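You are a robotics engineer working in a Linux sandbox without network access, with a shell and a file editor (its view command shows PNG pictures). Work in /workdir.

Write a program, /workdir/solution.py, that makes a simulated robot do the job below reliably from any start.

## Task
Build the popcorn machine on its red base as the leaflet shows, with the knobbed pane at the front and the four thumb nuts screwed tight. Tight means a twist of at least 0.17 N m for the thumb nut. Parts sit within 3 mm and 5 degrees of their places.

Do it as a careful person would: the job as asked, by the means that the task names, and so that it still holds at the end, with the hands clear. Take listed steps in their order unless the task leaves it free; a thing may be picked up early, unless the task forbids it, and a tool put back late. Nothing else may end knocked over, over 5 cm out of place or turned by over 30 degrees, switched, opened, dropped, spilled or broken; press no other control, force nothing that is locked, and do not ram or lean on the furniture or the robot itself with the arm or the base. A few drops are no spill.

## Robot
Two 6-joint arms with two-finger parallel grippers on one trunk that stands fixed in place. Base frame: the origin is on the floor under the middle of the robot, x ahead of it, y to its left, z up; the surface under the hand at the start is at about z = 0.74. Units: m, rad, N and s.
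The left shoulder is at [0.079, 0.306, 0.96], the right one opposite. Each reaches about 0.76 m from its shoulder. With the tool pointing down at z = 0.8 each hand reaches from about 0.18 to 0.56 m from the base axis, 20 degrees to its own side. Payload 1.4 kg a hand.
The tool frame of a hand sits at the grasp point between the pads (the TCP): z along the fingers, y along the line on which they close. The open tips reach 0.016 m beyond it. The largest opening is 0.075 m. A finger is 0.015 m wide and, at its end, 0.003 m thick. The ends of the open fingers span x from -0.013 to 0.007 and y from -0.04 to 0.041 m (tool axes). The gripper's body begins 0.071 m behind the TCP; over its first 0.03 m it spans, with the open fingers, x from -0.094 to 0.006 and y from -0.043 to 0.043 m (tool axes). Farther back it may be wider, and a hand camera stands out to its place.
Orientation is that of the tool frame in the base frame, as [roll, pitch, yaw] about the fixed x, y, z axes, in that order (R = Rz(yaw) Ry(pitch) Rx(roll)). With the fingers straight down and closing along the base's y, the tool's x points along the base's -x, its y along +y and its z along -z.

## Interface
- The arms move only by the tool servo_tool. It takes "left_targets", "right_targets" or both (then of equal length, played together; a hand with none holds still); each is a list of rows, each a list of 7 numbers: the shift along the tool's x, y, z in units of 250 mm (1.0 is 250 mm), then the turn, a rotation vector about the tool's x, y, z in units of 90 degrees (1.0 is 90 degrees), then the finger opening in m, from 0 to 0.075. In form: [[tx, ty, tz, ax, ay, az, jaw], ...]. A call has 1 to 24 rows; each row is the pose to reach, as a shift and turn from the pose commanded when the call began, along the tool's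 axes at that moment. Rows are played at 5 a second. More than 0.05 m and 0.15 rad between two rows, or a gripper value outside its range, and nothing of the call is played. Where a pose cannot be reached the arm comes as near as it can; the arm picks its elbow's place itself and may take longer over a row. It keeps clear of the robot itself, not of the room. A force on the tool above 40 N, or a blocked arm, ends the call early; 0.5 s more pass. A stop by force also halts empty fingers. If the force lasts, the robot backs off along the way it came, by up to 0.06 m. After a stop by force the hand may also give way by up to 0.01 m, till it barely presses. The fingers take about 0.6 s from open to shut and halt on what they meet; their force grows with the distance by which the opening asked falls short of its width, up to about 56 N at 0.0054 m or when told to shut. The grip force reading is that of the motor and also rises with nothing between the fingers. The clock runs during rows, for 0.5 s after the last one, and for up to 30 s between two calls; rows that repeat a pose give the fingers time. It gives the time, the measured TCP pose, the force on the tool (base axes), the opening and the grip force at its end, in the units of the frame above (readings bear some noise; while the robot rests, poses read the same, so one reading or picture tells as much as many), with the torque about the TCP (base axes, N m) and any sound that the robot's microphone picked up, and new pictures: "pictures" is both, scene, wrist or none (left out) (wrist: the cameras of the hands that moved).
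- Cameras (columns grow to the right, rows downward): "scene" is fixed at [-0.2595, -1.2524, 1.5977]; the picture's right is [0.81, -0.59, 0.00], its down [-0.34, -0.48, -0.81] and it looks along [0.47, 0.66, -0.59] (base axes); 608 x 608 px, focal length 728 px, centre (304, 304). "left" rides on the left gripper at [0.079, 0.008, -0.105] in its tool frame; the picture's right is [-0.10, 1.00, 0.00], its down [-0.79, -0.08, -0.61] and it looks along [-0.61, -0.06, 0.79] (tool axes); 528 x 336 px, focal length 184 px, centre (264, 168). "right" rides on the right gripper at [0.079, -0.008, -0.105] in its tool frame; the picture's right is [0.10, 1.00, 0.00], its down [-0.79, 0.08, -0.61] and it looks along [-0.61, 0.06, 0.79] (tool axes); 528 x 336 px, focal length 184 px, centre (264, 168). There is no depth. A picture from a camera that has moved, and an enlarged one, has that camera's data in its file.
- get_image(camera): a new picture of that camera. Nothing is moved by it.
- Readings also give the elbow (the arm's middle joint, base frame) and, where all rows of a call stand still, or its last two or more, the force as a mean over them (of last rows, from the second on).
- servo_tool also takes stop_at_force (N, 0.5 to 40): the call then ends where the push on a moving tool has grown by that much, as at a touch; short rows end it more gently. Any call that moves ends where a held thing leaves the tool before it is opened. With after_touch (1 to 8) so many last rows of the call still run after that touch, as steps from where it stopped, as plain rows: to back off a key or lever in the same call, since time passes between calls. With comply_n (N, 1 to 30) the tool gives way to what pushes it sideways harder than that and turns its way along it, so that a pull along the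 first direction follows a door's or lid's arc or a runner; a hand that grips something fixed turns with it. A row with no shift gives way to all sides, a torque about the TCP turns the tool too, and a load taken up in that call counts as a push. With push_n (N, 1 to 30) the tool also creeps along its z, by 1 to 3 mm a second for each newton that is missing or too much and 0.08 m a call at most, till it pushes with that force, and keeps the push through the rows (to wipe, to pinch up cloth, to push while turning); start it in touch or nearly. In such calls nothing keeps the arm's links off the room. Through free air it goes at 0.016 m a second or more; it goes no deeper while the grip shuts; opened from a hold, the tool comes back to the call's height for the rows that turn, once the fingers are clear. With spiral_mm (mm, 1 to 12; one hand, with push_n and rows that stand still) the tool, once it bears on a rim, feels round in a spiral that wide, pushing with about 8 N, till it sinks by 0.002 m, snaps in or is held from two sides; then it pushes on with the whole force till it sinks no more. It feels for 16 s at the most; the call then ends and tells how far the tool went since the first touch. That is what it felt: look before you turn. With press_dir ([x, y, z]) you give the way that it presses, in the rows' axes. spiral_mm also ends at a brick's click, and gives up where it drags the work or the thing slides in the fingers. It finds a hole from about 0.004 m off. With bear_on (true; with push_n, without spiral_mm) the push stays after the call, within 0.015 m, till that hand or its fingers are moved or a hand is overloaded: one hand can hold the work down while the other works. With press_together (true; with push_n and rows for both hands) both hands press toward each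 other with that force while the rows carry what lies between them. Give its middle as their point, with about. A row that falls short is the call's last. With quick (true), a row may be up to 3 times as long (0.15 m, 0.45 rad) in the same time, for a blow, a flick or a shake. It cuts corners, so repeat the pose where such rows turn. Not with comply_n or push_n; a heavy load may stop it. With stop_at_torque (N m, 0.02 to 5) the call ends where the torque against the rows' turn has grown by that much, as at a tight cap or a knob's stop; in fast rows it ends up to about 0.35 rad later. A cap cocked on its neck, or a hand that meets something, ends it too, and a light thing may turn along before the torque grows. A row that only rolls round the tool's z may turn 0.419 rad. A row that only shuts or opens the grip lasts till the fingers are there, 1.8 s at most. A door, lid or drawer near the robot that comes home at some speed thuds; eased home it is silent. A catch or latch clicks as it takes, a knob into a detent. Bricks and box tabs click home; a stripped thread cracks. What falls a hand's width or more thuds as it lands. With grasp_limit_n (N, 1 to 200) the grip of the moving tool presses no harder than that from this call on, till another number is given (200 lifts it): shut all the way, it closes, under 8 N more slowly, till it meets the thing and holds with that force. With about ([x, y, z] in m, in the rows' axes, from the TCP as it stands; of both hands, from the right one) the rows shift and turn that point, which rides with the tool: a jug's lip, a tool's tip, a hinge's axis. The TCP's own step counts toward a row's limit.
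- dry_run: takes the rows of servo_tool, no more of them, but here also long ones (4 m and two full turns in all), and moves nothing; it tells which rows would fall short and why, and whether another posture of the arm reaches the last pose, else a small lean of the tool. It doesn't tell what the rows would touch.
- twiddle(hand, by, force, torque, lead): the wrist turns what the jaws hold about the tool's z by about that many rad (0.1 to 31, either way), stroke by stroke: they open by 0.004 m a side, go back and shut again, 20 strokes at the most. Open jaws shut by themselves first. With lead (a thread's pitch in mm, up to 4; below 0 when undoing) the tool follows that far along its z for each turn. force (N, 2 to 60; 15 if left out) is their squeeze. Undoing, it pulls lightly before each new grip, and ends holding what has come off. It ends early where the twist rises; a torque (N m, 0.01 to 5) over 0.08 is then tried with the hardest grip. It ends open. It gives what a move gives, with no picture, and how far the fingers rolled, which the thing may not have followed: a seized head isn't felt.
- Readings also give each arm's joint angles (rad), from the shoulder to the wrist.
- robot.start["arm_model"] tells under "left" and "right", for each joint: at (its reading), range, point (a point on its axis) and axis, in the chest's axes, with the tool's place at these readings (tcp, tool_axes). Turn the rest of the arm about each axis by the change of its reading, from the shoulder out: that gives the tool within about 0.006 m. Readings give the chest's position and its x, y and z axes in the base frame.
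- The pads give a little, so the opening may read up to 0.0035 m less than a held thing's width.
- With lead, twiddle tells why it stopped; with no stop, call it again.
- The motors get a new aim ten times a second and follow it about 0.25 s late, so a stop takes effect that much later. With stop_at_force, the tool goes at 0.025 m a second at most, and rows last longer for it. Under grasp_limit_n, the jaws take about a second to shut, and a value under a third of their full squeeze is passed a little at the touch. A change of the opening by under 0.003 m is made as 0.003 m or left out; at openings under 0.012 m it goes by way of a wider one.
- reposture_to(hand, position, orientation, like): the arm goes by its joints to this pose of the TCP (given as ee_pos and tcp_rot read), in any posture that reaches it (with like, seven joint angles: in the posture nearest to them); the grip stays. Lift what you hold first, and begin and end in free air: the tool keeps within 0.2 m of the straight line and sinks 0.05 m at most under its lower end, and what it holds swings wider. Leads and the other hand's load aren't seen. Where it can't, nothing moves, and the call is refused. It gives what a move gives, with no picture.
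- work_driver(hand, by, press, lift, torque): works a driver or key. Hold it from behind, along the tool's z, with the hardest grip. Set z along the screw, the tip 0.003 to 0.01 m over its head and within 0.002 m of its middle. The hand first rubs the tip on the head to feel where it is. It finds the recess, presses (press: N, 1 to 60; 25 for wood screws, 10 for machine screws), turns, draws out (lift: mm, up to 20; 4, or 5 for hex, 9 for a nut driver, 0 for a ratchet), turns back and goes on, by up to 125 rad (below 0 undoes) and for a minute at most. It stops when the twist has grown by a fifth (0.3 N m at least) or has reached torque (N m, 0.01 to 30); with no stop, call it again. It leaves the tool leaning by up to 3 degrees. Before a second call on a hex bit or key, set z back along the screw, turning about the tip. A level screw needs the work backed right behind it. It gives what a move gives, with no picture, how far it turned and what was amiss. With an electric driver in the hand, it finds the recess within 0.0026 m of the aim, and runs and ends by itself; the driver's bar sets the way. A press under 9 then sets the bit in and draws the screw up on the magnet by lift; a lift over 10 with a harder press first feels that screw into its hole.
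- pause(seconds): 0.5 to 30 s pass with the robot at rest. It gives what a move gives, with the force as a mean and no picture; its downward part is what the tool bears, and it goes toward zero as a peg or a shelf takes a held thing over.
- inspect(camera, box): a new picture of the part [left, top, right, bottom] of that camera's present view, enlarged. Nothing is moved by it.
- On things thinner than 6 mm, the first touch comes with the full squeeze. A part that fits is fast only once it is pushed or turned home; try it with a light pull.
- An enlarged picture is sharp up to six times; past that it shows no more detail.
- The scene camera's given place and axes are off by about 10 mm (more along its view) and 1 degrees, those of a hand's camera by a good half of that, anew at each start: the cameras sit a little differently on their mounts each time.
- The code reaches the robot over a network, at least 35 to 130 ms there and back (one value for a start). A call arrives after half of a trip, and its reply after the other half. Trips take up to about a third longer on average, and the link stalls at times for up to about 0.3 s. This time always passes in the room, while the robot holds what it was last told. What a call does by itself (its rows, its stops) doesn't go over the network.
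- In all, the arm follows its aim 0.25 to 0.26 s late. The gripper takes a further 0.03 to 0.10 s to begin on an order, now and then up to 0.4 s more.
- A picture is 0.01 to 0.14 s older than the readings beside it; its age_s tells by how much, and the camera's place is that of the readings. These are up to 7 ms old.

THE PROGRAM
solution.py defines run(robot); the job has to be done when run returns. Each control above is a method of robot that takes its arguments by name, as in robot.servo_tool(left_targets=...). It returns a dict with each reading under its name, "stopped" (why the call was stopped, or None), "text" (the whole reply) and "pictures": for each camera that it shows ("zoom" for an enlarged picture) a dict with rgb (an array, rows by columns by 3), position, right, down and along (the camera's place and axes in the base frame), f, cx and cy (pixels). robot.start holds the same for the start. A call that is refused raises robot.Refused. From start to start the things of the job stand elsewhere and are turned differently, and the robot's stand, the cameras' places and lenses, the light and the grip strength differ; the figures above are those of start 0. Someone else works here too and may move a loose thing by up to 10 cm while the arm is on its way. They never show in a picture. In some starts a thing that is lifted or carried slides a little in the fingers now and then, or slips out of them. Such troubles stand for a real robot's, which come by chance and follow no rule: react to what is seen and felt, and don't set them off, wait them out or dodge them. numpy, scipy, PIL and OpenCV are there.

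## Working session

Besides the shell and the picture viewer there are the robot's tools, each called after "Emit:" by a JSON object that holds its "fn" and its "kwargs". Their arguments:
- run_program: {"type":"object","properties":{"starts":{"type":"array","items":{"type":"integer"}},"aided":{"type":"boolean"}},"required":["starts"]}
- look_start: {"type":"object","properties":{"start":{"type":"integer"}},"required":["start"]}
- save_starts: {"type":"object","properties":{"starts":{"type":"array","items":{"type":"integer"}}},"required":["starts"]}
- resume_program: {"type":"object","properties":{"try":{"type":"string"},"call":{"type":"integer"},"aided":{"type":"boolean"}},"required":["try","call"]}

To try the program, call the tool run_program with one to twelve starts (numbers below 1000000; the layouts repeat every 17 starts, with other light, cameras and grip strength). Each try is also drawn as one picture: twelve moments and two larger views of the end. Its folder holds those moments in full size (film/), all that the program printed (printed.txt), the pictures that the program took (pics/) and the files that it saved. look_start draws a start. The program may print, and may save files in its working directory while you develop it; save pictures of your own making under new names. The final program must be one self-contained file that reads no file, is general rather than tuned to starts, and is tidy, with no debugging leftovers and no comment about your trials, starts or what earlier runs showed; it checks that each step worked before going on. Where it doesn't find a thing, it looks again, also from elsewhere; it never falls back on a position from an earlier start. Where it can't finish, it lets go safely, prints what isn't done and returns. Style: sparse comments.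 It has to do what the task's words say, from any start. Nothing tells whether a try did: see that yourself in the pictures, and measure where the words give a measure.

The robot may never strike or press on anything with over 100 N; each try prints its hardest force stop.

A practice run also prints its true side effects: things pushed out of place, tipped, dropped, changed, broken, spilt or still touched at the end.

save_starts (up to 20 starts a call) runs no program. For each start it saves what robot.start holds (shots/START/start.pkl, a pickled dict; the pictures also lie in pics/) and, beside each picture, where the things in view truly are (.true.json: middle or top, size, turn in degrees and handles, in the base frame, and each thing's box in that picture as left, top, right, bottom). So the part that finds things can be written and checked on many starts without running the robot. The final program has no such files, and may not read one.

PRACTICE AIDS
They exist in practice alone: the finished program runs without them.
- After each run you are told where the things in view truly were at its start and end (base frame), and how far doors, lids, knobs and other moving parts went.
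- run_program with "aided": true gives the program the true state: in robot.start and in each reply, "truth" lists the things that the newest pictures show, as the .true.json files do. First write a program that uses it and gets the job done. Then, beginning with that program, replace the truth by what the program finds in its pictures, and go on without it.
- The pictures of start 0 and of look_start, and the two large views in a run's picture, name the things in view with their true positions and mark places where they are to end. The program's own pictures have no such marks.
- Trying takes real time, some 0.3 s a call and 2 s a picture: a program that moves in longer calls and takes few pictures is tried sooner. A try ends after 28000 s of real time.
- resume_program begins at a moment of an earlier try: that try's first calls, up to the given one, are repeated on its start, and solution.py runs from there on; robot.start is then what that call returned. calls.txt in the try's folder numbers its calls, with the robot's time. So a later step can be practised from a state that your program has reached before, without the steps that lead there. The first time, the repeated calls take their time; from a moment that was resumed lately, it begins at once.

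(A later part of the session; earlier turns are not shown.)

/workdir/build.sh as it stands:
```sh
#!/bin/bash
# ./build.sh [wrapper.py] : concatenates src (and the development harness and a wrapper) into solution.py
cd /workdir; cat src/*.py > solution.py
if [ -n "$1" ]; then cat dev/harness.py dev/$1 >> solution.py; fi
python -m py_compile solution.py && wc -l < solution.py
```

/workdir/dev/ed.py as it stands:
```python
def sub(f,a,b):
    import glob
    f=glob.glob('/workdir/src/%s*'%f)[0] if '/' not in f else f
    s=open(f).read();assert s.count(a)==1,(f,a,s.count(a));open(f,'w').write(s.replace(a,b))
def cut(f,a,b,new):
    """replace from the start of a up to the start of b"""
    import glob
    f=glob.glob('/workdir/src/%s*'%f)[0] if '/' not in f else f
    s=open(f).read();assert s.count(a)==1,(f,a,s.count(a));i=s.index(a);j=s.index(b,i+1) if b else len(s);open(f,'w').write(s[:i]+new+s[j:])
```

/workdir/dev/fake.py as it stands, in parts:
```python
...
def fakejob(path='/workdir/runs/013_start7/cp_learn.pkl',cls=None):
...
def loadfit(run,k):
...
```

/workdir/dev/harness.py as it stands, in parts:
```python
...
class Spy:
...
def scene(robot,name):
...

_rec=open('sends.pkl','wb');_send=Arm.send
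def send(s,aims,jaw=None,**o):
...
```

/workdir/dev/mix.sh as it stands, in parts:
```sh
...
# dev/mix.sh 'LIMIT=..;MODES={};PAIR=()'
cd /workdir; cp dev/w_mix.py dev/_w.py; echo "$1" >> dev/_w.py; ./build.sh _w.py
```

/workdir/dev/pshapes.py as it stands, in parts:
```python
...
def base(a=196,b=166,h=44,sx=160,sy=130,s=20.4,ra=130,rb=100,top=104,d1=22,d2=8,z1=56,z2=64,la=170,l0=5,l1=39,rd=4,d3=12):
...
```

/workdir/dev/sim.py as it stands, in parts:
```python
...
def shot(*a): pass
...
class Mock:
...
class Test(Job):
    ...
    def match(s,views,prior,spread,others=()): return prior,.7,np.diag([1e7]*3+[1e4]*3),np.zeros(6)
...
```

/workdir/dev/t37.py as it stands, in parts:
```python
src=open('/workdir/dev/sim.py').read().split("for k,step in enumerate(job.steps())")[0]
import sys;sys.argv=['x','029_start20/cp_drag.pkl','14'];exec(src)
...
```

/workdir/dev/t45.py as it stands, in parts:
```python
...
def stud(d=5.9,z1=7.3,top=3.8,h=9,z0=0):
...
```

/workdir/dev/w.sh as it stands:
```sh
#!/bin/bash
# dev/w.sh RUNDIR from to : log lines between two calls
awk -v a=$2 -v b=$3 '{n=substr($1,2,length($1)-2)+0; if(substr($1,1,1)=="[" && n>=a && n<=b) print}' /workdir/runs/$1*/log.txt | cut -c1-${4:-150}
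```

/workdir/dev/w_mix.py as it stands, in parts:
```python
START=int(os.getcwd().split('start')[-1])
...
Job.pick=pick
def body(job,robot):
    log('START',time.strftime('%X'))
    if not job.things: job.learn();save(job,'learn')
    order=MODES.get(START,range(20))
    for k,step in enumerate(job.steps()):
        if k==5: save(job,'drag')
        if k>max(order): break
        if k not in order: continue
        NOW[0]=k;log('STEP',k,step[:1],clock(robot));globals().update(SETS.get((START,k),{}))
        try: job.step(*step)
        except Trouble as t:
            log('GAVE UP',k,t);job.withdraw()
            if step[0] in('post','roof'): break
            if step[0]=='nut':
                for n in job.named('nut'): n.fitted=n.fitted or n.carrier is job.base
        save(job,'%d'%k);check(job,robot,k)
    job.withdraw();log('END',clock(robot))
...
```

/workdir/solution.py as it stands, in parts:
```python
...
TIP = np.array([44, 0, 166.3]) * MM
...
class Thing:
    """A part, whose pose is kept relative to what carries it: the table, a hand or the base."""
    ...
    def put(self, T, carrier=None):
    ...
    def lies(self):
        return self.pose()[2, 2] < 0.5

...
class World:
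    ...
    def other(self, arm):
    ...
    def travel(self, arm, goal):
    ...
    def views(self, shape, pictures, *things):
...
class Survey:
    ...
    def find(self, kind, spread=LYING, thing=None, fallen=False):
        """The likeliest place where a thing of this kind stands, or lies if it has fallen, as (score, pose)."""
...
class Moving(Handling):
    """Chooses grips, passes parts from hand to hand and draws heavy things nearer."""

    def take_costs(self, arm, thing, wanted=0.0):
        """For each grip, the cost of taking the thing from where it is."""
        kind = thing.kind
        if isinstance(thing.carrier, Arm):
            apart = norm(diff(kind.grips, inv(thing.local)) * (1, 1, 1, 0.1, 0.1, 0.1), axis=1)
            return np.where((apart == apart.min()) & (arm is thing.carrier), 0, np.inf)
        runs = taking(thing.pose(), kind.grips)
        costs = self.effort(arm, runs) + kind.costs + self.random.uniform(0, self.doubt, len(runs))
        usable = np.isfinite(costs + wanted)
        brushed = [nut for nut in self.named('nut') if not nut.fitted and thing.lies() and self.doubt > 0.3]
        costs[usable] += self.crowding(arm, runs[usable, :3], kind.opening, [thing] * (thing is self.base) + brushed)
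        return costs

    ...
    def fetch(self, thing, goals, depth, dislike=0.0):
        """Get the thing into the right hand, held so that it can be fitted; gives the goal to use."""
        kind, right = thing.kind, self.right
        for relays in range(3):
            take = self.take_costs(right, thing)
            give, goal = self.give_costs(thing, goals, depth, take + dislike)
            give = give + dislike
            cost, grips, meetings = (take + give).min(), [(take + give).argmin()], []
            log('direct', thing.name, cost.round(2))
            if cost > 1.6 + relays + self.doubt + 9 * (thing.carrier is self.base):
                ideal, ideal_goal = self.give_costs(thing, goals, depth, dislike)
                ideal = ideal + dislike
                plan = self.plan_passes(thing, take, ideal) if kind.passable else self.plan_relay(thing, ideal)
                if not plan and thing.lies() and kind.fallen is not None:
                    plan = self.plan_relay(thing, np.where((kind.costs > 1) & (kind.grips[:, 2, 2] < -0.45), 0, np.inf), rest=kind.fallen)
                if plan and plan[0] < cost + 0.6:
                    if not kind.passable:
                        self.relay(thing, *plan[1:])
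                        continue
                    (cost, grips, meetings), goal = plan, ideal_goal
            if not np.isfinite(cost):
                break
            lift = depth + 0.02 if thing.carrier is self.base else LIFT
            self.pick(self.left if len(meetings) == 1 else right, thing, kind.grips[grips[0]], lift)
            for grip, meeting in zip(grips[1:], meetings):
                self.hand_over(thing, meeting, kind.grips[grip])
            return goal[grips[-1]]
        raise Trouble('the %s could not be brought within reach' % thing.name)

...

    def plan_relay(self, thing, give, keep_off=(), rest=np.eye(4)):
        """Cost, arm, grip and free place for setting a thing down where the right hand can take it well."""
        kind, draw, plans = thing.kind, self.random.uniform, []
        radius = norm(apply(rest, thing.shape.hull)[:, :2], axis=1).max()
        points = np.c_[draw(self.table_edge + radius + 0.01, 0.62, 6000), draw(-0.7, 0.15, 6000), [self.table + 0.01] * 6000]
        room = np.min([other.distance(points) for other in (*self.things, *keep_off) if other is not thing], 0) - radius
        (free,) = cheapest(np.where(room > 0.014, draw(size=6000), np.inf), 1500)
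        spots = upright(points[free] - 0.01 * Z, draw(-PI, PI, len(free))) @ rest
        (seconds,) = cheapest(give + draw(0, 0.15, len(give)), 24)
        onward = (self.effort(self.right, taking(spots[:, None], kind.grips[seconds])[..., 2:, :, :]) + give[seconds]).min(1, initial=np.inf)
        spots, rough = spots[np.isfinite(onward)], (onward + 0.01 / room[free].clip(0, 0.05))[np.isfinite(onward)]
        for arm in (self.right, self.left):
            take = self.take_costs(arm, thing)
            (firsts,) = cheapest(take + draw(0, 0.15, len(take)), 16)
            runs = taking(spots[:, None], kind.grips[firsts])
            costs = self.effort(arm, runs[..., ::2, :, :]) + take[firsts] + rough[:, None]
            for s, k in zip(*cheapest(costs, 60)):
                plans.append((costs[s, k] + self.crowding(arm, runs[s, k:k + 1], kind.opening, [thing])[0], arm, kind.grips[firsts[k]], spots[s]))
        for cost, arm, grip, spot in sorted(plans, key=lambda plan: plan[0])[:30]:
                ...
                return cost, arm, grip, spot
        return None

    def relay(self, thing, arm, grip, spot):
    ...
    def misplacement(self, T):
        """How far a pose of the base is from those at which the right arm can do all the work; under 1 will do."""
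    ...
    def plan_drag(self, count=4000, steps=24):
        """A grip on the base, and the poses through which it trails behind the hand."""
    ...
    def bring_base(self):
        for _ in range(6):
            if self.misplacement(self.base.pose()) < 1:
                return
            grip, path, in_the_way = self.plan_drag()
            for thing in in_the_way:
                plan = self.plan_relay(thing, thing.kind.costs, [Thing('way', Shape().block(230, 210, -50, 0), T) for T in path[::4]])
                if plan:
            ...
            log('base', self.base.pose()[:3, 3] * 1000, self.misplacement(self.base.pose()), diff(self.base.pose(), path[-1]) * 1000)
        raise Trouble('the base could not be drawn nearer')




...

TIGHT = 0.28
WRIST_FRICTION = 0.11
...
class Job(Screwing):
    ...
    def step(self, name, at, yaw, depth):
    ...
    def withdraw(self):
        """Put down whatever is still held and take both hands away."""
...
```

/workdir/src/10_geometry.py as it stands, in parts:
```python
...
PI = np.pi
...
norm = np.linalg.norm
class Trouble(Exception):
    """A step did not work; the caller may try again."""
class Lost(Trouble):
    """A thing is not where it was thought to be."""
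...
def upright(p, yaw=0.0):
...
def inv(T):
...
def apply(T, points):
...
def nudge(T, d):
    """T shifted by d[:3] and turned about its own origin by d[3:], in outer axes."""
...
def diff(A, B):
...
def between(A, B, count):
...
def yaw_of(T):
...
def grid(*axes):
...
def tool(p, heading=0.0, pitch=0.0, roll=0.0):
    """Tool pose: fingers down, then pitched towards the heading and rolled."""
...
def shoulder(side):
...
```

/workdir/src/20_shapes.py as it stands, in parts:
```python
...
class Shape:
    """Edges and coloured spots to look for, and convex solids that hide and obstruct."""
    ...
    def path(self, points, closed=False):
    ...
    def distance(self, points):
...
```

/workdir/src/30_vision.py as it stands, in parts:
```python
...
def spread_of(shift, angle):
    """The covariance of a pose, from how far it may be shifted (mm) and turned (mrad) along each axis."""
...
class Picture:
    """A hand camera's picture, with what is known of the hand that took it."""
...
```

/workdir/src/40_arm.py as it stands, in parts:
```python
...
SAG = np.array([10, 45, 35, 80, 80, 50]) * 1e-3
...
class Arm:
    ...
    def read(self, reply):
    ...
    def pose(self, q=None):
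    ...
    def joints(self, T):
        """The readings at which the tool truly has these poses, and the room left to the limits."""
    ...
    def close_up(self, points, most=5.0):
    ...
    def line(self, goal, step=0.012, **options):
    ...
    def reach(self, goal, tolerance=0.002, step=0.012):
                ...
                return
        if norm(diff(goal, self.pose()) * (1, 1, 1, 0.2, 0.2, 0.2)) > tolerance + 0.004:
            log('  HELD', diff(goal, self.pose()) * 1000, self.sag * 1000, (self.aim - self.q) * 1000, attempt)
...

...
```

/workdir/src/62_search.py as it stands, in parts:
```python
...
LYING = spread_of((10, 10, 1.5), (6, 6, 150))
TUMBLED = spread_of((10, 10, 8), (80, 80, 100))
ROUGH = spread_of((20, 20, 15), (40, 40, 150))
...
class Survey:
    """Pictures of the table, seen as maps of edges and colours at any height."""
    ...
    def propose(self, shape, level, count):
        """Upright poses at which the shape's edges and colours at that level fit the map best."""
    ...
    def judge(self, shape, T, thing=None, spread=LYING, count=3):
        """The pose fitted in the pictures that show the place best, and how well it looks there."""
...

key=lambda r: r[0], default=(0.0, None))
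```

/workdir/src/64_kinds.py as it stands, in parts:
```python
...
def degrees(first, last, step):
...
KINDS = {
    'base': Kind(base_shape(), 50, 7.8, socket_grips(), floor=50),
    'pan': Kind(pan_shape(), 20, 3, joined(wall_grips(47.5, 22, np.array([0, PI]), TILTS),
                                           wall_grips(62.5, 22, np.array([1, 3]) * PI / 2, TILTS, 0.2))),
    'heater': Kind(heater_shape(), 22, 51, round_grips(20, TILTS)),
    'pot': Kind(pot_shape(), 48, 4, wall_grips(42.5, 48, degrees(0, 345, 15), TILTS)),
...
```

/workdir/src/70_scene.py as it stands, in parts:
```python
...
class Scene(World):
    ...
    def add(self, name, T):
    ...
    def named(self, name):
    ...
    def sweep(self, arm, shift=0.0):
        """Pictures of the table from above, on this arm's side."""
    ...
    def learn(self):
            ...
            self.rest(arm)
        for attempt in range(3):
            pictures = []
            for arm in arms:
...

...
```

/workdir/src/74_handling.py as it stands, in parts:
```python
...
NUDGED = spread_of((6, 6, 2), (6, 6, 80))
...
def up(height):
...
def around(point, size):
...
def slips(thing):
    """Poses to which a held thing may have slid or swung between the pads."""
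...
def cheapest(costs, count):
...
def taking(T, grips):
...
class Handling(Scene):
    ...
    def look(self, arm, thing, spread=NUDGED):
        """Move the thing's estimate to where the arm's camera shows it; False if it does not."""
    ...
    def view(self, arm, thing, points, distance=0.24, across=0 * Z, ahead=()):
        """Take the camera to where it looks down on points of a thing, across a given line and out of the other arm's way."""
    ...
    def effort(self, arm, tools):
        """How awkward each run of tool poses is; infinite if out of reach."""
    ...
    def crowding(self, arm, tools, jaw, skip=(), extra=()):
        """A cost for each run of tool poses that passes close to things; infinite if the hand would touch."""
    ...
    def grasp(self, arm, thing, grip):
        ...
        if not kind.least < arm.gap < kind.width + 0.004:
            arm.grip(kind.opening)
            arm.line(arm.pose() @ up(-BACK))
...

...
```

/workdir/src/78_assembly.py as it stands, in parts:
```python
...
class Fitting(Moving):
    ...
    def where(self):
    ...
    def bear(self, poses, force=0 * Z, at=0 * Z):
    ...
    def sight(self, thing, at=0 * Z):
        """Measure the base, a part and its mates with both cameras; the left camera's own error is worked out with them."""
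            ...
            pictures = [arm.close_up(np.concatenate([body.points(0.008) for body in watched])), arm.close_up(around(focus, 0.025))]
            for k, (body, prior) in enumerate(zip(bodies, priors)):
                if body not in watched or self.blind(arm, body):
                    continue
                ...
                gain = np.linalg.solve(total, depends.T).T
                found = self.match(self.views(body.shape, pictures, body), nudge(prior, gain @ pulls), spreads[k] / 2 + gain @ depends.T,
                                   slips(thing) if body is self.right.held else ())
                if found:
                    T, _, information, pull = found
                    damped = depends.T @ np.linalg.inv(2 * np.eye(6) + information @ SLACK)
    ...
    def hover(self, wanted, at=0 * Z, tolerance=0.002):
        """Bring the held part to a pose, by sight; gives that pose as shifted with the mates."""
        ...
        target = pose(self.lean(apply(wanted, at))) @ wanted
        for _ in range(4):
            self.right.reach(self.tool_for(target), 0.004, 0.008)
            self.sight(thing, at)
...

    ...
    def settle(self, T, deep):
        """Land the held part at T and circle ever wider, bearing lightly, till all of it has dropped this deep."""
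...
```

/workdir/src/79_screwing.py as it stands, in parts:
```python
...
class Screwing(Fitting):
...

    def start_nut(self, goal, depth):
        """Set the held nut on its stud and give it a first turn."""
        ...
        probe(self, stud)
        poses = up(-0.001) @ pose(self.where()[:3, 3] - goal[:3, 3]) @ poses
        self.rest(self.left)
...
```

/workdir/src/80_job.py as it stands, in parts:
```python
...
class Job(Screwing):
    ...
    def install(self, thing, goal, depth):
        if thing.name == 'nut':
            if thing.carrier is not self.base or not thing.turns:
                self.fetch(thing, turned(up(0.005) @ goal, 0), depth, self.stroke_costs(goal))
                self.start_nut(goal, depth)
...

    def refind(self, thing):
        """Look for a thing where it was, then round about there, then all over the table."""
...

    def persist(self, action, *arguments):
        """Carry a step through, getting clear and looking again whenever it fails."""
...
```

```bash
cd /workdir && python - <<'P'
import sys;sys.path.insert(0,'dev')
from ed import *
cut('62','key=lambda r: r[0], default=(0.0, None))\n',None,'''    def find(self, kind, spread=LYING, thing=None, fall=None):
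        """The likeliest place where a thing of this kind stands, or lies after a fall, as (score, pose)."""
        found, rest = [], pose(kind.floor * Z) if fall is None else fall
        outline = Shape(2 * PI if abs(rest[2, 2]) < 0.9 else kind.shape.period).add(kind.shape, rest)
        long = fall is not None and kind.level > 0.1
        turns = 1 if outline.period < 2 * PI else 2 if long or fall is None else 6
        for T in self.propose(outline, kind.level if fall is None else outline.hull[:, 2].max() - 0.003, 30):
            middle = apply(T, [(0, 0, 0.008 + 0.02 * long)])
            if len(found) < 5 * turns and all(other.distance(middle)[0] > 0.004 for other in self.world.things if other is not thing):
                found += [self.judge(kind.shape, T @ upright((0, 0, 0), 2 * PI * k / turns) @ rest, thing, spread) for k in range(turns)]
        return max(found, key=lambda r: r[0], default=(0.0, None))

    def locate(self, thing):
        """Put a thing where and how the pictures show it; False if they do not."""
        found = [self.find(thing.kind, thing=thing), *(self.find(thing.kind, TUMBLED, thing, fall) for fall in thing.kind.falls)]
        log('locate', thing.name, [(round(score, 2), T is not None and diff(T, thing.pose())[:3] * 1000) for score, T in found])
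        # A nut that is upside down shows all the edges of an upright one, and more.
        score, T = max(found, key=lambda r: r[0] and r[0] * (1.2 if r[1][2, 2] < -0.9 else 1))
        if score > 0.25:
            thing.put(T)
        return score > 0.25

''')
sub('62',"TUMBLED = spread_of((10, 10, 8), (80, 80, 100))","TUMBLED = spread_of((10, 10, 8), (80, 80, 200))")
sub('50','''        return self.pose()[2, 2] < 0.5''','''        return (self.home if isinstance(self.carrier, Arm) else self.pose())[2, 2] < 0.6''')
sub('76','''                if not plan and thing.lies() and kind.fallen is not None:
                    plan = self.plan_relay(thing, np.where((kind.costs > 1) & (kind.grips[:, 2, 2] < -0.45), 0, np.inf), rest=kind.fallen)
''','''                if not plan and thing.lies() and kind.falls:
                    plan = self.plan_relay(thing, np.where((kind.costs > 1) & (kind.grips[:, 2, 2] < -0.45), 0, np.inf), rest=kind.falls[0])
''')
sub('76','''        kind, right = thing.kind, self.right
        for relays''','''        kind, right = thing.kind, self.right
        if thing.lies() and thing.name in ('nut', 'cup'):
            self.turn_over(thing)
            raise Lost(thing)
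        for relays''')
cut('76','    def plan_relay(self','        (seconds,) = cheapest','''    def free_places(self, thing, radius, keep_off=()):
        """Places on the table, near the right arm, with room for a thing; and the room to spare."""
        draw = self.random.uniform
        points = np.c_[draw(self.table_edge + radius + 0.01, 0.62, 6000), draw(-0.7, 0.15, 6000), [self.table + 0.01] * 6000]
        room = np.min([other.distance(points) for other in (*self.things, *keep_off) if other is not thing], 0) - radius
        (free,) = cheapest(np.where(room > 0.014, draw(size=6000), np.inf), 1500)
        return points[free] - 0.01 * Z, room[free]

    def turn_over(self, thing):
        """Pinch a toppled part across its axis, tip it toward upright as far as the hand can, and let it settle."""
        kind, T, draw, plans = thing.kind, thing.pose(), self.random, []
        pinch = apply(T, (kind.level - 0.005) * Z)
        takes = tool(pinch, *grid(degrees(0, 355, 5), np.radians((-28, -20, -10, 20, 35, 40, 44)))) @ up(-0.0115)
        grips = inv(thing.local)[None] if isinstance(thing.carrier, Arm) else inv(T) @ takes[abs(takes[:, :3, 1] @ T[:3, 2]) < 0.06]
        places = self.free_places(thing, 0.04)[0]
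        for arm in [thing.carrier] if isinstance(thing.carrier, Arm) else (self.right, self.left):
            runs = taking(T, grips)
            take = np.zeros(1) if arm.held is thing else self.effort(arm, runs)
            usable = np.isfinite(take) & (arm.held is not thing)
            take[usable] += 0.1 * self.crowding(arm, runs[usable, :3], kind.opening, floor=-0.001)
            k = draw.choice(np.argsort(take)[:max(np.isfinite(take).sum(), 1)], 20000)
            ends = tool(draw.choice(places, len(k)), draw.uniform(-PI, PI, len(k)), draw.choice((-0.66, -0.6, -0.4, 0.6, 0.76, 0.82), len(k)))
            ends = ends @ inv(grips[k])
            ends = up(self.table + 0.004 - apply(ends, thing.shape.hull)[..., 2].min(1)) @ ends
            costs = take[k] + 9 * np.arccos(ends[:, 2, 2]).clip(0.45) + self.effort(arm, taking(ends, grips[k])[:, ::2])
            plans += [(costs[j] + 0.1 * self.crowding(arm, taking(ends[j], grips[k[j]])[None], kind.opening, [thing])[0], arm, grips[k[j]], ends[j])
                      for j in cheapest(costs, 80)[0]]
        cost, *plan = min(plans, key=lambda plan: plan[0], default=[np.inf])
        if cost == np.inf:
            raise Trouble('the %s cannot be turned upright' % thing.name)
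        log('turn over', plan[0].name, round(cost, 2), *np.degrees(np.arccos([T[2, 2], plan[2][2, 2], -(T @ plan[1])[2, 2], -(plan[2] @ plan[1])[2, 2]])).round(), plan[2][:3, 3] * 1000)
        self.relay(thing, *plan)
        thing.dropped = True

    def plan_relay(self, thing, give, keep_off=(), rest=np.eye(4)):
        """Cost, arm, grip and free place for setting a thing down where the right hand can take it well."""
        kind, draw, plans = thing.kind, self.random.uniform, []
        places, room = self.free_places(thing, norm(apply(rest, thing.shape.hull)[:, :2], axis=1).max(), keep_off)
        spots = upright(places, draw(-PI, PI, len(places))) @ rest
''')
sub('76',"0.01 / room[free].clip(0, 0.05))","0.01 / room.clip(0, 0.05))")
sub('76',"kind.opening, floor=-0.001)","kind.opening)")
cut('80','    def refind(self','    def persist','''    def search(self, thing):
        """Look for a thing where it was, then round about there, then all over the table."""
        place, pictures = thing.pose()[:3, 3], []
        if thing.carrier is None:
            place = np.r_[place[:2], self.table]
        arms = sorted((self.left, self.right), key=lambda arm: norm(place - shoulder(arm.side)))
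        for arm in arms:
            self.rest(arm)
        for arm in arms:
            try:
                self.view(arm, thing, around(place + 0.05 * Z, 0.03), 0.28)
            except Trouble:
                continue
            pictures.append(arm.close_up(around(place, 0.13)))
            shot('lost_%d' % Spy.n, pictures[-1])
            shown = self.look(arm, thing, 2 * NUDGED)
            self.rest(arm)
            if shown:
                return
        for shift in (None, 0, 0.15):
            for arm in arms * (shift is not None):
                pictures += self.sweep(arm, shift)
                self.rest(arm)
            if Survey(self, pictures).locate(thing):
                return
        raise Trouble('the %s was not found again' % thing.name)

    def refind(self, thing):
        if isinstance(thing.carrier, Arm):
            self.travel(thing.carrier, thing.carrier.joints(up(0.02) @ thing.carrier.pose())[0])
            return
        if thing.dropped:
            below = upright((*thing.pose()[:2, 3], self.table + thing.kind.floor), yaw_of(thing.pose()))
            thing.local, thing.dropped = thing.home if norm((below - thing.home)[:2, 3]) < 0.02 else below, False
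        self.search(thing)
        if thing.carrier is None and thing.name in ('nut', 'cup'):
            arm = min((self.left, self.right), key=lambda arm: norm(thing.pose()[:3, 3] - shoulder(arm.side)))
            self.view(arm, thing, thing.points(), 0.16)
            picture = arm.close_up(thing.points(0.025))
            shot('posture_%d' % Spy.n, picture)
            Survey(self, [picture]).locate(thing)

''')
# reach
cut('40','        for attempt in range(3):\n            if not self.line','        if norm(diff(goal, self.pose()) * (1, 1, 1, 0.2, 0.2, 0.2)) > tolerance + 0.004','''        for attempt, worst in enumerate((1, 0.018, 0.01, 0.007)):
            if not self.line(goal, step) or norm(diff(goal, self.pose())[:3]) > worst:
                break
            miss = self.joints(goal)[0] - self.q
            self.sag = (self.sag + miss ** 3 / (miss ** 2 + 0.005 ** 2)).clip(-SAG, SAG)
            if norm(diff(goal, self.pose()) * (1, 1, 1, 0.2, 0.2, 0.2)) < tolerance + 0.004 * (attempt > 1):
                return
''')
# sight
sub('78','''            for k, (body, prior) in enumerate(zip(bodies, priors)):
                if body not''','''            for k in (0, *range(2, len(bodies)), 1):
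                body, prior = bodies[k], priors[k]
                if body not''')
sub('78','''                found = self.match(self.views(body.shape, pictures, body), nudge(prior, gain @ pulls), spreads[k] / 2 + gain @ depends.T,
                                   slips(thing) if body is self.right.held else ())
''','''                found = self.match(self.views(body.shape, pictures, body), nudge(prior, gain @ pulls),
                                   spreads[k] / (6 if body in shown else 2) + gain @ depends.T,
                                   slips(thing) if body is self.right.held and body not in shown else ())
''')
# nut start
cut('79','        for _ in range(4):\n            over = self.hover','        poses = up(-0.001)','''        for _ in range(5):
            over = self.hover(up(depth + 0.003) @ poses[0], tolerance=0.0015)
            self.settle(up(stud.local[2, 3] + depth - over[2, 3]) @ over, 0.0015)
            if self.on_stud(depth - 0.001):
                break
            self.bear(between(self.where(), up(0.002) @ over, 4))
            if self.on_stud(depth + 0.0005):
                break
        else:
            raise Trouble('the nut missed its stud')
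''')
sub('79','''    def start_nut(''','''    def on_stud(self, height):
        self.sight(self.right.held)
        offset = diff(self.where(), self.mates[-1].local)
        log('  PROBE', offset[:3] * 1000)
        return norm(offset[:2]) < 0.003 and offset[2] < height

    def start_nut(''')
sub('80','''            if thing.carrier is not self.base or not thing.turns:
''','''            if thing.carrier is not self.base or not thing.turns or norm(diff(thing.local, goal)[:2]) > 0.008:
''')
P
sed -n 25,40p src/70_scene.py >/dev/null; dev/w.sh 033_start16 40 470 200 | grep "drag plan\|\] base\|TROUBLE\|STEP"; grep -h "\] base\|drag plan" runs/033_start{0,2,5,7,12,14,15}/log.txt | cut -c1-130
```

```text
[88] STEP 0 ('pan',) wall 248 cpu 49 sim 115
[125] STEP 1 ('heater',) wall 322 cpu 58 sim 196
[161] drag plan 4.61 [395.4  -8.1 789.5] 1.9936145894097657 [('pane rack', np.float64(7.0)), ('knobbed pane', np.float64(21.0)), ('lid', np.float64(27.0)), ('cup', np.float64(-24.0))]
[202] base [393.2  -9.8 789.4] 1.9376125069526051 [-2.2 -1.8 -0.2  6.9  3.5 16.6]
[202] drag plan 4.19 [342.4 -15.8 788.8] 1.330808460195089 [('pane rack', np.float64(8.0)), ('knobbed pane', np.float64(21.0)), ('nut', np.float64(2.0))]
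[242] base [342.7 -11.8 789.7] 1.2414018191907363 [ 0.3  4.1  1.   2.5  4.6 21.7]
[242] drag plan 2.57 [325.9   4.9 790.2] 1.1914978341212001 [('pane rack', np.float64(17.0))]
[266] base [325.5   3.8 790.5] 1.1693605782703342 [-0.4 -1.1  0.3  5.8  0.1 36.4]
[266] drag plan 2.45 [341.  -10.9 789.9] 1.2022239315387788 [('pane rack', np.float64(18.0))]
[286] base [336.5  -5.2 789.9] 1.1837366162345586 [-4.5  5.7  0.   4.3  1.7 -3.1]
[286] drag plan 2.63 [326.7 -12.2 789.4] 1.1770608052338472 [('pane rack', np.float64(24.0))]
[301] base [326.4 -12.5 790.2] 1.117773330297335 [-0.3 -0.3  0.8  4.1  0.3 32.8]
[301] drag plan 2.54 [340.6 -11.4 789.8] 1.2114118522281085 [('pane rack', np.float64(29.0))]
[316] base [339.4  -6.2 789.9] 1.2099567420279922 [ -1.2   5.2   0.1   3.8   2.4 -11.8]
[317] TROUBLE the base could not be drawn nearer persist>bring_base:1792
[317] drag plan 3.02 [321.   -9.4 789.8] 1.034448146177922 [('pane rack', np.float64(24.0))]
[335] base [325.6 -10.4 789.9] 1.0619069398570713 [ 4.6 -1.   0.1  5.1  2.   8.8]
[335] drag plan 2.62 [345.9 -10.1 789.3] 1.2422406792087604 [('pane rack', np.float64(22.0)), ('knobbed pane', np.float64(30.0))]
[357] base [341.1  -2.6 789.7] 1.2844561117855813 [ -4.7   7.5   0.4   6.3   2.5 -20.9]
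[357] drag plan 3.03 [324.5  -8.  789.2] 0.9970816350306978 [('pane rack', np.float64(17.0)), ('knobbed pane', np.float64(24.0))]
[375] base [327.8  -4.3 789.9] 1.0784170039952068 [3.3 3.7 0.7 6.5 3.6 8. ]
[375] drag plan 2.56 [345.8  -9.2 789.1] 1.2549617503043586 [('pane rack', np.float64(21.0)), ('knobbed pane', np.float64(29.0))]
[397] base [339.7  -1.5 790.3] 1.2810305525967036 [-6.2  7.7  1.2  5.5  1.5 11.2]
[397] drag plan 3.08 [324.6 -16.4 789.9] 1.1904976694345724 [('pane rack', np.float64(15.0)), ('knobbed pane', np.float64(23.0))]
[412] base [326.6 -15.7 790.7] 1.1931155028459712 [  2.    0.7   0.8   2.    4.2 -10. ]
[412] drag plan 2.6 [350.8  -8.2 790.6] 1.33959321446257 [('pane rack', np.float64(27.0))]
[436] base [345.9 -11.1 790.3] 1.2627005833284923 [ -5.   -2.9  -0.2   4.5   1.3 -15.3]
[437] TROUBLE the base could not be drawn nearer persist>bring_base:1792
[437] drag plan 2.95 [322.   -8.6 790.8] 0.9858657598488224 [('pane rack', np.float64(21.0))]
[456] base [327.1 -13.8 789.9] 1.1547887759523423 [  5.2  -5.2  -0.9   5.    2.7 -11.2]
[456] drag plan 2.79 [344.  -16.4 789.3] 1.3591415618966527 [('pane rack', np.float64(18.0))]
[350] drag plan 1.14 [ 383.3 -389.1  788. ] 0.22223989642290887 [('roof', np.float64(26.0))]
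[380] base [ 389.8 -388.6  788.8] 0.2844735241866081 [ 6.5  0.4  0.9 -1.6  1.9 -6.2]
[280] drag plan 1.34 [ 400.9 -339.4  788.1] 0.0602096505959393 [('pane rack', np.float64(30.0)), ('cup', np.float64(25.0))]
[306] base [ 400.6 -342.1  787. ] 0.11341339617323642 [-0.3 -2.7 -1.1 -0.9  0.7  2.7]
[315] drag plan 1.51 [ 406.9 -355.4  788.1] 0.3313177806391021 [('roof', np.float64(24.0))]
[343] base [ 416.  -353.5  787.4] 0.3996324545992125 [ 9.1  1.9 -0.8 -3.2  0.8 -4.5]
[305] drag plan 2.48 [ 421.4 -442.6  788.6] 0.8704630977778705 [('pane rack', np.float64(17.0)), ('roof', np.float64(21.0))]
[332] base [ 422.5 -444.8  788.3] 0.9072369640381461 [  1.1  -2.2  -0.3  -4.    1.5 -26.6]
[312] drag plan 2.69 [ 389.5 -442.3  788.3] 0.8495725561937936 [('pane rack', np.float64(24.0)), ('roof', np.float64(16.0)), ('cup
[350] base [ 433.4 -303.2  788.1] 4.1820894441055865 [  43.9  139.1   -0.2   -1.9    0.1 -561. ]
[350] drag plan 2.27 [ 390.  -438.1  788.3] 0.9505444127720357 [('roof', np.float64(22.0))]
[375] base [ 388.2 -437.1  789. ] 0.9825799378245417 [-1.8  1.   0.7 -4.   4.3 33.4]
[291] drag plan 1.59 [ 372.5 -436.1  788.8] 0.329220253589122 [('pane rack', np.float64(23.0)), ('wide pane', np.float64(29.0)), (
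[321] base [ 379.7 -435.7  789.1] 0.2837024204099281 [ 7.2  0.3  0.3 -4.   0.4  0. ]
[284] drag plan 1.21 [ 392.  -386.5  788.1] 0.03822028870407612 [('pane rack', np.float64(19.0)), ('knobbed pane', np.float64(29.0
[307] base [ 397.2 -385.9  788.9] 0.0596427079200712 [ 5.2  0.6  0.8 -2.7  2.4 -7.8]
```

```bash
cd /workdir && python - <<'P'
import sys;sys.path.insert(0,'dev')
from ed import *
sub('76','''        for _ in range(6):
            if self.misplacement(self.base.pose()) < 1:
                return
            grip, path, in_the_way = self.plan_drag()
''','''        while self.misplacement(self.base.pose()) > 1 + 0.04 * self.drags:
            self.drags += 1
            grip, path, in_the_way = self.plan_drag()
''')
sub('76','''        raise Trouble('the base could not be drawn nearer')
''','')
sub('76','''    """Chooses grips, passes parts from hand to hand and draws heavy things nearer."""
''','''    """Chooses grips, passes parts from hand to hand and draws heavy things nearer."""

    drags = 0
''')
sub('76','''            self.drags += 1
''','''            if self.drags > 15:
                raise Trouble('the base could not be drawn nearer')
            self.drags += 1
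''')
P
./build.sh; cat dev/sim.py; ls runs/033_start16/cp_* | tr '\n' ' '
```

```text
2352
# smoke test on a kinematic mock: python dev/sim.py CHECKPOINT [first step]
exec(open('/workdir/dev/fake.py').read())
import traceback,os
np.set_printoptions(precision=1)
V=[int(os.environ.get("V",0))]
def log(*a):
    if V[0] or str(a[0]).split()[0] in('TROUBLE','pass','relay','direct','strokes','drag') and a[0]!='drag': print('   ',*a,flush=True)
def seen(*a): pass
def shot(*a): pass
def probe(*a): pass
def where_from(job):
    tb=traceback.extract_tb(sys.exc_info()[2]);return '>'.join(f.name for f in tb)+':%d'%tb[-1].lineno
class Spy: n=0
class Mock:
    class Refused(Exception): pass
    def __init__(s,job):
        s.job=job;s.start=job.left.robot.start;s.t=0;s.pics=0;s.calls=0;s.last={'right_ft_torque':0,'right_grip_force':0}
        s.q={a.name:a.q.copy() for a in(job.left,job.right)};s.cmd={a.name:forward(a.aim,a.side) for a in(job.left,job.right)};s.gap={a.name:a.gap for a in(job.left,job.right)}
        for a in(job.left,job.right): a.robot=s;a.bias=0*a.bias
    def reply(s):
        s.calls+=1;out={'stopped':None}
        for n,side in(('left',1),('right',-1)):
            T=forward(s.q[n],side);out.update({n+'_ee_pos':T[:3,3],n+'_tcp_rot':Rotation.from_matrix(T[:3,:3]).as_euler('xyz'),n+'_finger_gap':s.gap[n],n+'_ft_torque':[0,0,getattr(s,'tz',0)]})
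        return out
    def servo_tool(s,left_targets=None,right_targets=None,**o):
        n='left' if left_targets else 'right';arm=getattr(s.job,n);rows=np.array(left_targets or right_targets);assert len(rows)<=24
        prev=np.eye(4)
        for r in rows:
            D=pose(r[:3]*.25,matrix(r[3:6]*PI/2));d=diff(D,prev);prev=D
            if norm(d[:3])>.05*(3 if o.get('quick') else 1) or norm(d[3:])>.15*(3 if o.get('quick') else 1): raise s.Refused('step')
            T=s.cmd[n]@D;a=inverse(T,arm.side)[0];s.q[n]=s.q[n].clip(a-DEADBAND,a+DEADBAND)
        s.cmd[n]=T;s.t+=len(rows)*.2+.6
        if rows[-1,6]>0: s.gap[n]=rows[-1,6]
        elif not arm.held: s.gap[n]=min((t for t in s.job.things if t.kind),key=lambda t:t.distance(apply(arm.pose(),[(0,0,.012)]))[0]).kind.width
        return s.reply()
    def reposture_to(s,hand,position,orientation,like):
        s.cmd[hand]=pose(position,Rotation.from_euler('xyz',orientation).as_matrix());return s.reply()
    def get_image(s,camera,key=None):
        s.pics+=1;arm=getattr(s.job,camera);T=forward(s.q[camera],arm.side)@arm.given_mount
        return {'pictures':{key or camera:dict(s.start['pictures'][camera],position=T[:3,3],right=T[:3,0],down=T[:3,1],along=T[:3,2])}}
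    def inspect(s,camera,box): return s.get_image(camera,'zoom')
class Test(Job):
    k=0
    def match(s,views,prior,spread,others=()): return prior,.7,np.diag([1e7]*3+[1e4]*3),np.zeros(6)
    def bear(s,poses,force=0*Z,at=0*Z): Job.bear(s,poses)
    def drag(s,grip,path): s.base.put(path[-1])
    def misfit(s,*a): Job.misfit(s,*a);return 0
    def pinch(s,*a): s.k+=1;s.right.robot.tz=.5*(s.k>3);Job.pinch(s,*a)
    def tighten(s,*a): s.k=0;Job.tighten(s,*a)
    def settle(s,T,d): Job.settle(s,T,d+.004);Job.settle(s,T,d);return True
    def catch(s,*a): Job.catch(s,*a);return True
    def lodge(s,*a): Job.lodge(s,*a);return True
    def let_go(s,arm,carrier=None):
        th=arm.held;Job.let_go(s,arm,carrier)
    def install(s,thing,goal,depth):
        Job.install(s,thing,goal,depth);thing.local=thing.goal
arg=sys.argv[1]
job=fakeworld(int(arg)) if arg.isdigit() else fakejob('/workdir/runs/'+arg)
job.__class__=Test;m=Mock(job);job.mates=[];job.doubt=0
for t in job.things:
    t.goal=t.home=t.local;t.dropped=False
done=sum(t.fitted for t in job.things);first=int(sys.argv[2]) if len(sys.argv)>2 else 0
for k,step in enumerate(job.steps()):
    if k<done: continue
    if k<first:
        t=min((t for t in job.named(step[0]) if not t.fitted),key=lambda t:t.pose()[0,3]);t.carrier=job.base;t.local=t.goal=upright(np.array(step[1])*MM,step[2]);t.fitted=True;continue
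    t0,s0,p0,c0=time.time(),m.t,m.pics,m.calls
    try: job.step(*step)
    except Trouble as e: print('FAILED',e);break
    print(k,step[0],'cpu %.0f sim %.0f pics %d calls %d'%(time.time()-t0,m.t-s0,m.pics-p0,m.calls-c0),flush=True)
job.withdraw()
runs/033_start16/cp_0.pkl runs/033_start16/cp_1.pkl runs/033_start16/cp_10.pkl runs/033_start16/cp_11.pkl runs/033_start16/cp_12.pkl runs/033_start16/cp_13.pkl runs/033_start16/cp_14.pkl runs/033_start16/cp_15.pkl runs/033_start16/cp_16.pkl runs/033_start16/cp_17.pkl runs/033_start16/cp_18.pkl runs/033_start16/cp_19.pkl runs/033_start16/cp_2.pkl runs/033_start16/cp_3.pkl runs/033_start16/cp_4.pkl runs/033_start16/cp_5.pkl runs/033_start16/cp_6.pkl runs/033_start16/cp_7.pkl runs/033_start16/cp_8.pkl runs/033_start16/cp_9.pkl runs/033_start16/cp_drag.pkl runs/033_start16/cp_learn.pkl runs/033_start16/cp_trouble_0317.pkl runs/033_start16/cp_trouble_0437.pkl runs/033_start16/cp_trouble_1047.pkl runs/033_start16/cp_trouble_1247.pkl 
```

```bash
cd /workdir && sed -i 's/^job.__class__=Test;/job.drags=int(os.environ.get("DRAGS",0));job.__class__=Test;/' dev/sim.py && sed -i 's/^    def lodge(s,\*a)/    def on_stud(s,*a): Job.on_stud(s,*a);return True\n&/' dev/sim.py && (DRAGS=6 python dev/sim.py 033_start16/cp_trouble_0317.pkl 2>&1 | grep -v "^    [prds]" | cut -c1-150 > tmp/sim16.txt &) ; cat > dev/t61.py <<'P'
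import sys;sys.path.insert(0,'/workdir/dev')
from fake import *
np.set_printoptions(precision=1,suppress=True)
def log(*a): print('  ',*a)
Picture.place=lambda s:None
def test(run,k):
    name,T,prior,score,views=loadfit(run,k);p=views[0][1]
    if T[2,3]>.77: return
    th=Thing('nut',KINDS['nut'].shape,T);th.kind=KINDS['nut']
    w=types.SimpleNamespace(table=.74,things=[th],screens=lambda *a:[])
    t0=time.time();print(run,k,name,score.round(2) if score else 0,'dist %.2f px/mm %.1f'%(norm(p.T[:3,3]-T[:3,3]),p.f/norm(p.T[:3,3]-T[:3,3])/1000));Survey(w,[p]).locate(th);print('     -> zz %.2f  %.1fs'%(th.pose()[2,2],time.time()-t0))
for k in (954,955,956,1161): test('033_start12',k)
import re
for r in ('033_start0','033_start2','033_start5','033_start7','033_start14','033_start16'):
    ks=[l.split()[2].split('_')[1] for l in open('runs/%s/log.txt'%r) if re.search(r'fit \S+ nut/',l)]
    for k in ks[:1]: test(r,k)
P
python dev/t61.py
```

```text
033_start12 954 nut/l 0 dist 0.30 px/mm 3.0
     -> zz -1.00  2.4s
033_start12 955 nut/r 0 dist 0.30 px/mm 3.1
     -> zz -1.00  2.5s
033_start12 956 nut/r 0.65 dist 0.19 px/mm 4.9
     -> zz -1.00  2.4s
033_start12 1161 nut/r 0.76 dist 0.20 px/mm 4.5
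     -> zz -1.00  2.0s
033_start0 512 nut/r 0.82 dist 0.18 px/mm 5.0
     -> zz 1.00  2.3s
033_start2 371 nut/r 0.74 dist 0.18 px/mm 4.9
     -> zz 1.00  2.7s
033_start5 439 nut/r 0.7 dist 0.19 px/mm 4.8
     -> zz 1.00  2.1s
033_start7 476 nut/r 0.66 dist 0.20 px/mm 4.6
     -> zz 1.00  2.3s
033_start14 419 nut/r 0.69 dist 0.18 px/mm 5.0
     -> zz 1.00  2.1s
033_start16 40 nut/r 0.8 dist 0.18 px/mm 4.8
     -> zz 1.00  2.5s
```

```bash
cd /workdir && sed -i "s/^def log(\*a): print('  ',\*a)/import fake;fake.log=lambda *a:print('  ',[r[0] for r in a[2]],end='')/" dev/t61.py && python dev/t61.py | sed 's/np.float64//g' | grep -v dist; cat > dev/t62.py <<'P'
import sys;sys.argv=['','x']
src=open('/workdir/dev/sim.py').read().split("arg=sys.argv[1]")[0];exec(src)
def log(*a):
    if a[0]=='turn over': print('   ',*a)
for cp in ('033_start0/cp_13','033_start7/cp_13','033_start12/cp_13','033_start16/cp_13'):
  for name,f,n in (('nut',0,0),('nut',1,1),('nut',1,2),('nut',0,3),('cup',0,0)):
    job=fakejob('/workdir/runs/%s.pkl'%cp);job.__class__=Test;m=Mock(job);job.mates=[];job.doubt=0
    th=job.named(name)[n];th.put(upright((*th.pose()[:2,3],job.table),np.random.uniform(-3,3))@th.kind.falls[f]);t0=time.time()
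    print(cp,name,f,th.pose()[:2,3].round(2).tolist(),end='')
    try: job.turn_over(th)
    except Trouble as t: print(t)
    if time.time()-t0>12: print(time.time()-t0)
P
python dev/t62.py; cat tmp/sim16.txt
```

```text
   [(0.72), (0.2), (0.74)]     -> zz -1.00  2.1s
   [(0.63), (0.22), (0.63)]     -> zz -1.00  2.3s
   [(0.59), (0.16), (0.66)]     -> zz -1.00  2.2s
   [(0.69), (0.04), (0.65)]     -> zz -1.00  1.9s
   [(0.68), (0.05), (0.11)]     -> zz 1.00  2.1s
   [(0.59), (0.05), (0.1)]     -> zz 1.00  2.1s
   [(0.43), (0.07), (0.09)]     -> zz 1.00  2.1s
   [(0.64), (0.03), (0.39)]     -> zz 1.00  2.4s
   [(0.44), (0.06), (0.27)]     -> zz 1.00  2.1s
   [(0.66), (0.18), (0.47)]     -> zz 1.00  2.1s
033_start0/cp_13 nut 0 [0.23, 0.07]the nut cannot be turned upright
033_start0/cp_13 nut 1 [0.28, -0.05]    turn over right 15.91 180.0 98.0 44.0 38.0 [ 272.3 -534.4  756.9]
033_start0/cp_13 nut 1 [0.24, -0.13]    turn over right 16.77 180.0 105.0 28.0 47.0 [ 460.2 -689.8  758.3]
033_start0/cp_13 nut 0 [0.27, 0.17]    turn over right 7.07 90.0 32.0 20.0 38.0 [ 315.8 -242.2  747.3]
033_start0/cp_13 cup 0 [0.24, -0.25]    turn over right 6.53 67.0 39.0 10.0 38.0 [ 251.  -278.1  754.6]
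033_start7/cp_13 nut 0 [0.37, -0.01]    turn over right 4.39 90.0 23.0 20.0 47.0 [ 597.8 -141.6  745.2]
033_start7/cp_13 nut 1 [0.36, 0.06]    turn over right 15.8 180.0 98.0 44.0 38.0 [ 412.1 -260.5  755.7]
033_start7/cp_13 nut 1 [0.33, 0.12]    turn over right 15.76 180.0 98.0 44.0 38.0 [ 379.9 -303.7  755.9]
033_start7/cp_13 nut 0 [0.33, 0.19]    turn over right 4.33 90.0 23.0 44.0 23.0 [ 385.9 -263.4  745.2]
033_start7/cp_13 cup 0 [0.36, -0.07]    turn over right 4.32 67.0 24.0 20.0 23.0 [ 356.  -144.7  749.5]
033_start12/cp_13 nut 0 [0.33, 0.06]    turn over left 4.35 90.0 23.0 20.0 47.0 [ 416.2 -150.   745.5]
033_start12/cp_13 nut 1 [0.34, 0.23]    turn over right 15.84 180.0 98.0 44.0 38.0 [ 387.2 -260.7  756.4]
033_start12/cp_13 nut 1 [0.34, -0.02]    turn over right 15.87 180.0 98.0 44.0 38.0 [ 456.8 -177.4  756.1]
033_start12/cp_13 nut 0 [0.39, 0.08]the nut cannot be turned upright
033_start12/cp_13 cup 0 [0.34, -0.09]    turn over right 4.39 67.0 24.0 20.0 23.0 [ 355.1 -155.1  749.8]
033_start16/cp_13 nut 0 [0.33, 0.19]    turn over left 5.14 90.0 27.0 40.0 23.0 [487.8  30.5 746.6]
033_start16/cp_13 nut 1 [0.38, -0.37]    turn over right 15.85 180.0 98.0 44.0 38.0 [ 302.3 -225.6  756.9]
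033_start16/cp_13 nut 1 [0.34, 0.26]    turn over right 15.82 180.0 98.0 44.0 38.0 [ 308.6 -251.9  756.9]
033_start16/cp_13 nut 0 [0.32, 0.35]    turn over left 4.58 90.0 15.0 28.0 47.0 [580.6 -22.4 745. ]
033_start16/cp_13 cup 0 [0.34, -0.49]    turn over right 4.3 67.0 24.0 20.0 23.0 [ 318.8 -306.8  750.4]
```

```bash
cd /workdir && python - <<'P'
import sys;sys.path.insert(0,'dev')
from ed import *
sub('76',"np.radians((-28, -20, -10, 20, 35, 40, 44))","np.radians((-28, -20, -10, 0, 10, 20, 35, 40, 44))")
sub('76',"T[:3, 2]) < 0.06]","T[:3, 2]) < 0.1 + 0.2 * self.doubt]")
sub('76',"0.1 * self.crowding(arm, runs[usable, :3], kind.opening)","0.1 * self.crowding(arm, runs[usable, :3], kind.opening, self.brushed())")
sub('76',"cheapest(costs, 80)[0]]","cheapest(costs, 150)[0]]")
sub('76','''        brushed = [nut for nut in self.named('nut') if not nut.fitted and thing.lies() and self.doubt > 0.3]
        costs[usable] += self.crowding(arm, runs[usable, :3], kind.opening, [thing] * (thing is self.base) + brushed)
''','''        costs[usable] += self.crowding(arm, runs[usable, :3], kind.opening, [thing] * (thing is self.base) + self.brushed() * int(thing.lies()))
''')
sub('76','''    def take_costs(''','''    def brushed(self):
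        """Loose things that the fingers may push aside to get at a fallen part, once gentler ways have failed."""
        return [nut for nut in self.named('nut') if not nut.fitted and self.doubt > 0.3]

    def take_costs(''')
P
./build.sh; sed -i "s/for cp in (.*/for cp in ('033_start0\/cp_13','033_start12\/cp_13','033_start5\/cp_13'):/; s/for name,f,n in (.*/for name,f,n in (('nut',0,0),('nut',0,0),('nut',0,1),('nut',0,2),('nut',0,3),('nut',0,3)):/; s/job.doubt=0/job.doubt=.4/" dev/t62.py; python dev/t62.py | cut -c1-120; cat tmp/sim16.txt
```

```text
2355
033_start0/cp_13 nut 0 [0.23, 0.08]the nut cannot be turned upright
033_start0/cp_13 nut 0 [0.23, 0.07]    turn over left 4.33 90.0 20.0 28.0 44.0 [ 305.  -180.2  745.6]
033_start0/cp_13 nut 0 [0.27, -0.05]    turn over left 6.72 90.0 34.0 20.0 38.0 [603.2 137.6 747.3]
033_start0/cp_13 nut 0 [0.25, -0.13]    turn over right 7.08 90.0 43.0 10.0 38.0 [ 344.  -229.4  748.5]
033_start0/cp_13 nut 0 [0.28, 0.17]    turn over right 7.36 90.0 43.0 0.0 47.0 [ 437.8 -680.4  748.6]
033_start0/cp_13 nut 0 [0.28, 0.17]    turn over right 8.69 90.0 44.0 0.0 47.0 [ 455.1 -667.   748.6]
033_start12/cp_13 nut 0 [0.31, 0.05]    turn over right 7.02 90.0 43.0 0.0 47.0 [ 565.6 -219.2  748. ]
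033_start12/cp_13 nut 0 [0.32, 0.06]    turn over right 4.53 90.0 21.0 35.0 34.0 [ 450.1 -158.3  745.2]
033_start12/cp_13 nut 0 [0.34, 0.22]    turn over left 5.05 90.0 16.0 28.0 47.0 [ 380.8 -192.7  744.5]
033_start12/cp_13 nut 0 [0.33, -0.02]    turn over right 6.98 90.0 43.0 0.0 47.0 [ 353.7 -699.7  748. ]
033_start12/cp_13 nut 0 [0.39, 0.08]    turn over left 10.42 90.0 62.0 10.0 38.0 [351.6 129.9 751.2]
033_start12/cp_13 nut 0 [0.38, 0.09]    turn over right 7.67 90.0 42.0 10.0 38.0 [ 474.9 -204.8  747.9]
033_start5/cp_13 nut 0 [0.28, 0.05]    turn over right 7.28 90.0 43.0 0.0 47.0 [514.  -37.1 748. ]
033_start5/cp_13 nut 0 [0.27, 0.06]    turn over right 4.97 90.0 20.0 35.0 38.0 [ 303.9 -523.2  745. ]
033_start5/cp_13 nut 0 [0.33, 0.16]    turn over right 4.62 90.0 23.0 20.0 47.0 [543.  -95.8 745.5]
033_start5/cp_13 nut 0 [0.28, 0.1]    turn over right 6.21 90.0 32.0 20.0 38.0 [ 343.5 -564.9  746.7]
033_start5/cp_13 nut 0 [0.32, 0.23]    turn over left 7.22 90.0 44.0 0.0 47.0 [ 482.1 -173.3  748. ]
033_start5/cp_13 nut 0 [0.31, 0.23]    turn over left 8.51 90.0 53.0 10.0 47.0 [ 302.8 -233.3  749.6]
2 pot cpu 3 sim 35 pics 16 calls 16
3 stirrer cpu 4 sim 39 pics 16 calls 17
4 lid cpu 4 sim 34 pics 16 calls 15
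5 post cpu 10 sim 80 pics 20 calls 33
6 post cpu 10 sim 96 pics 20 calls 36
7 post cpu 9 sim 92 pics 20 calls 36
8 post cpu 14 sim 90 pics 20 calls 35
9 narrow pane cpu 8 sim 98 pics 22 calls 38
10 narrow pane cpu 5 sim 95 pics 22 calls 38
11 wide pane cpu 7 sim 118 pics 23 calls 49
12 knobbed pane cpu 7 sim 95 pics 22 calls 39
13 roof cpu 3 sim 73 pics 20 calls 32
14 nut cpu 4 sim 95 pics 20 calls 43
15 nut cpu 5 sim 106 pics 20 calls 44
16 nut cpu 12 sim 157 pics 24 calls 66
17 nut cpu 9 sim 164 pics 24 calls 65
18 cup cpu 3 sim 46 pics 16 calls 19
19 sign cpu 5 sim 83 pics 22 calls 33
```

```bash
cd /workdir && cat dev/mix.sh build.sh && python - <<'P'
import sys;sys.path.insert(0,'dev')
from ed import *
sub('79',"TIGHT = 0.28","TIGHT = 0.32")
s=open('dev/harness.py').read()
i=s.index('def probe');j=s.index('_rec=open')
open('dev/harness.py','w').write(s[:i]+s[j:])
sub('dev/w_mix.py',"def body(job,robot):",'''TIP={}
def tip(job,name,times):
    import textwrap
    src=open(__file__ if '__file__' in globals() else '/workdir/solution.py').read();i=src.index('    def turn_over');src=src[i:src.index('    def plan_relay',i)]
    ns=dict(globals());exec(textwrap.dedent(src).replace('np.arccos(ends[:, 2, 2])','np.arccos(-ends[:, 2, 2])'),ns)
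    th=min((t for t in job.named(name) if not t.fitted),key=lambda t:norm(t.pose()[:3,3]-(.35,-.1,.74)))
    for _ in range(times):
        try: log('TEST TIP');job.doubt=0;ns['turn_over'](job,th);job.refind(th);log('TEST TIPPED',th.pose()[2,2].round(2));scene(job.left.robot,'tipped_%d'%Spy.n)
        except Trouble as t: log('TEST TIP failed',t);job.withdraw()
def body(job,robot):''')
sub('dev/w_mix.py',"        try: job.step(*step)","        if (START,k) in TIPS: tip(job,*TIPS[START,k])\n        try: job.step(*step)")
sub('dev/w_mix.py',"TIP={}\n","TIPS={}\n")
P
grep -n "probe" src/*.py; grep -n "^TIP\b" src/*.py
```

```text
#!/bin/bash
# dev/mix.sh 'LIMIT=..;MODES={};PAIR=()'
cd /workdir; cp dev/w_mix.py dev/_w.py; echo "$1" >> dev/_w.py; ./build.sh _w.py
#!/bin/bash
# ./build.sh [wrapper.py] : concatenates src (and the development harness and a wrapper) into solution.py
cd /workdir; cat src/*.py > solution.py
if [ -n "$1" ]; then cat dev/harness.py dev/$1 >> solution.py; fi
python -m py_compile solution.py && wc -l < solution.py
src/10_geometry.py:121:TIP = np.array([44, 0, 166.3]) * MM
```

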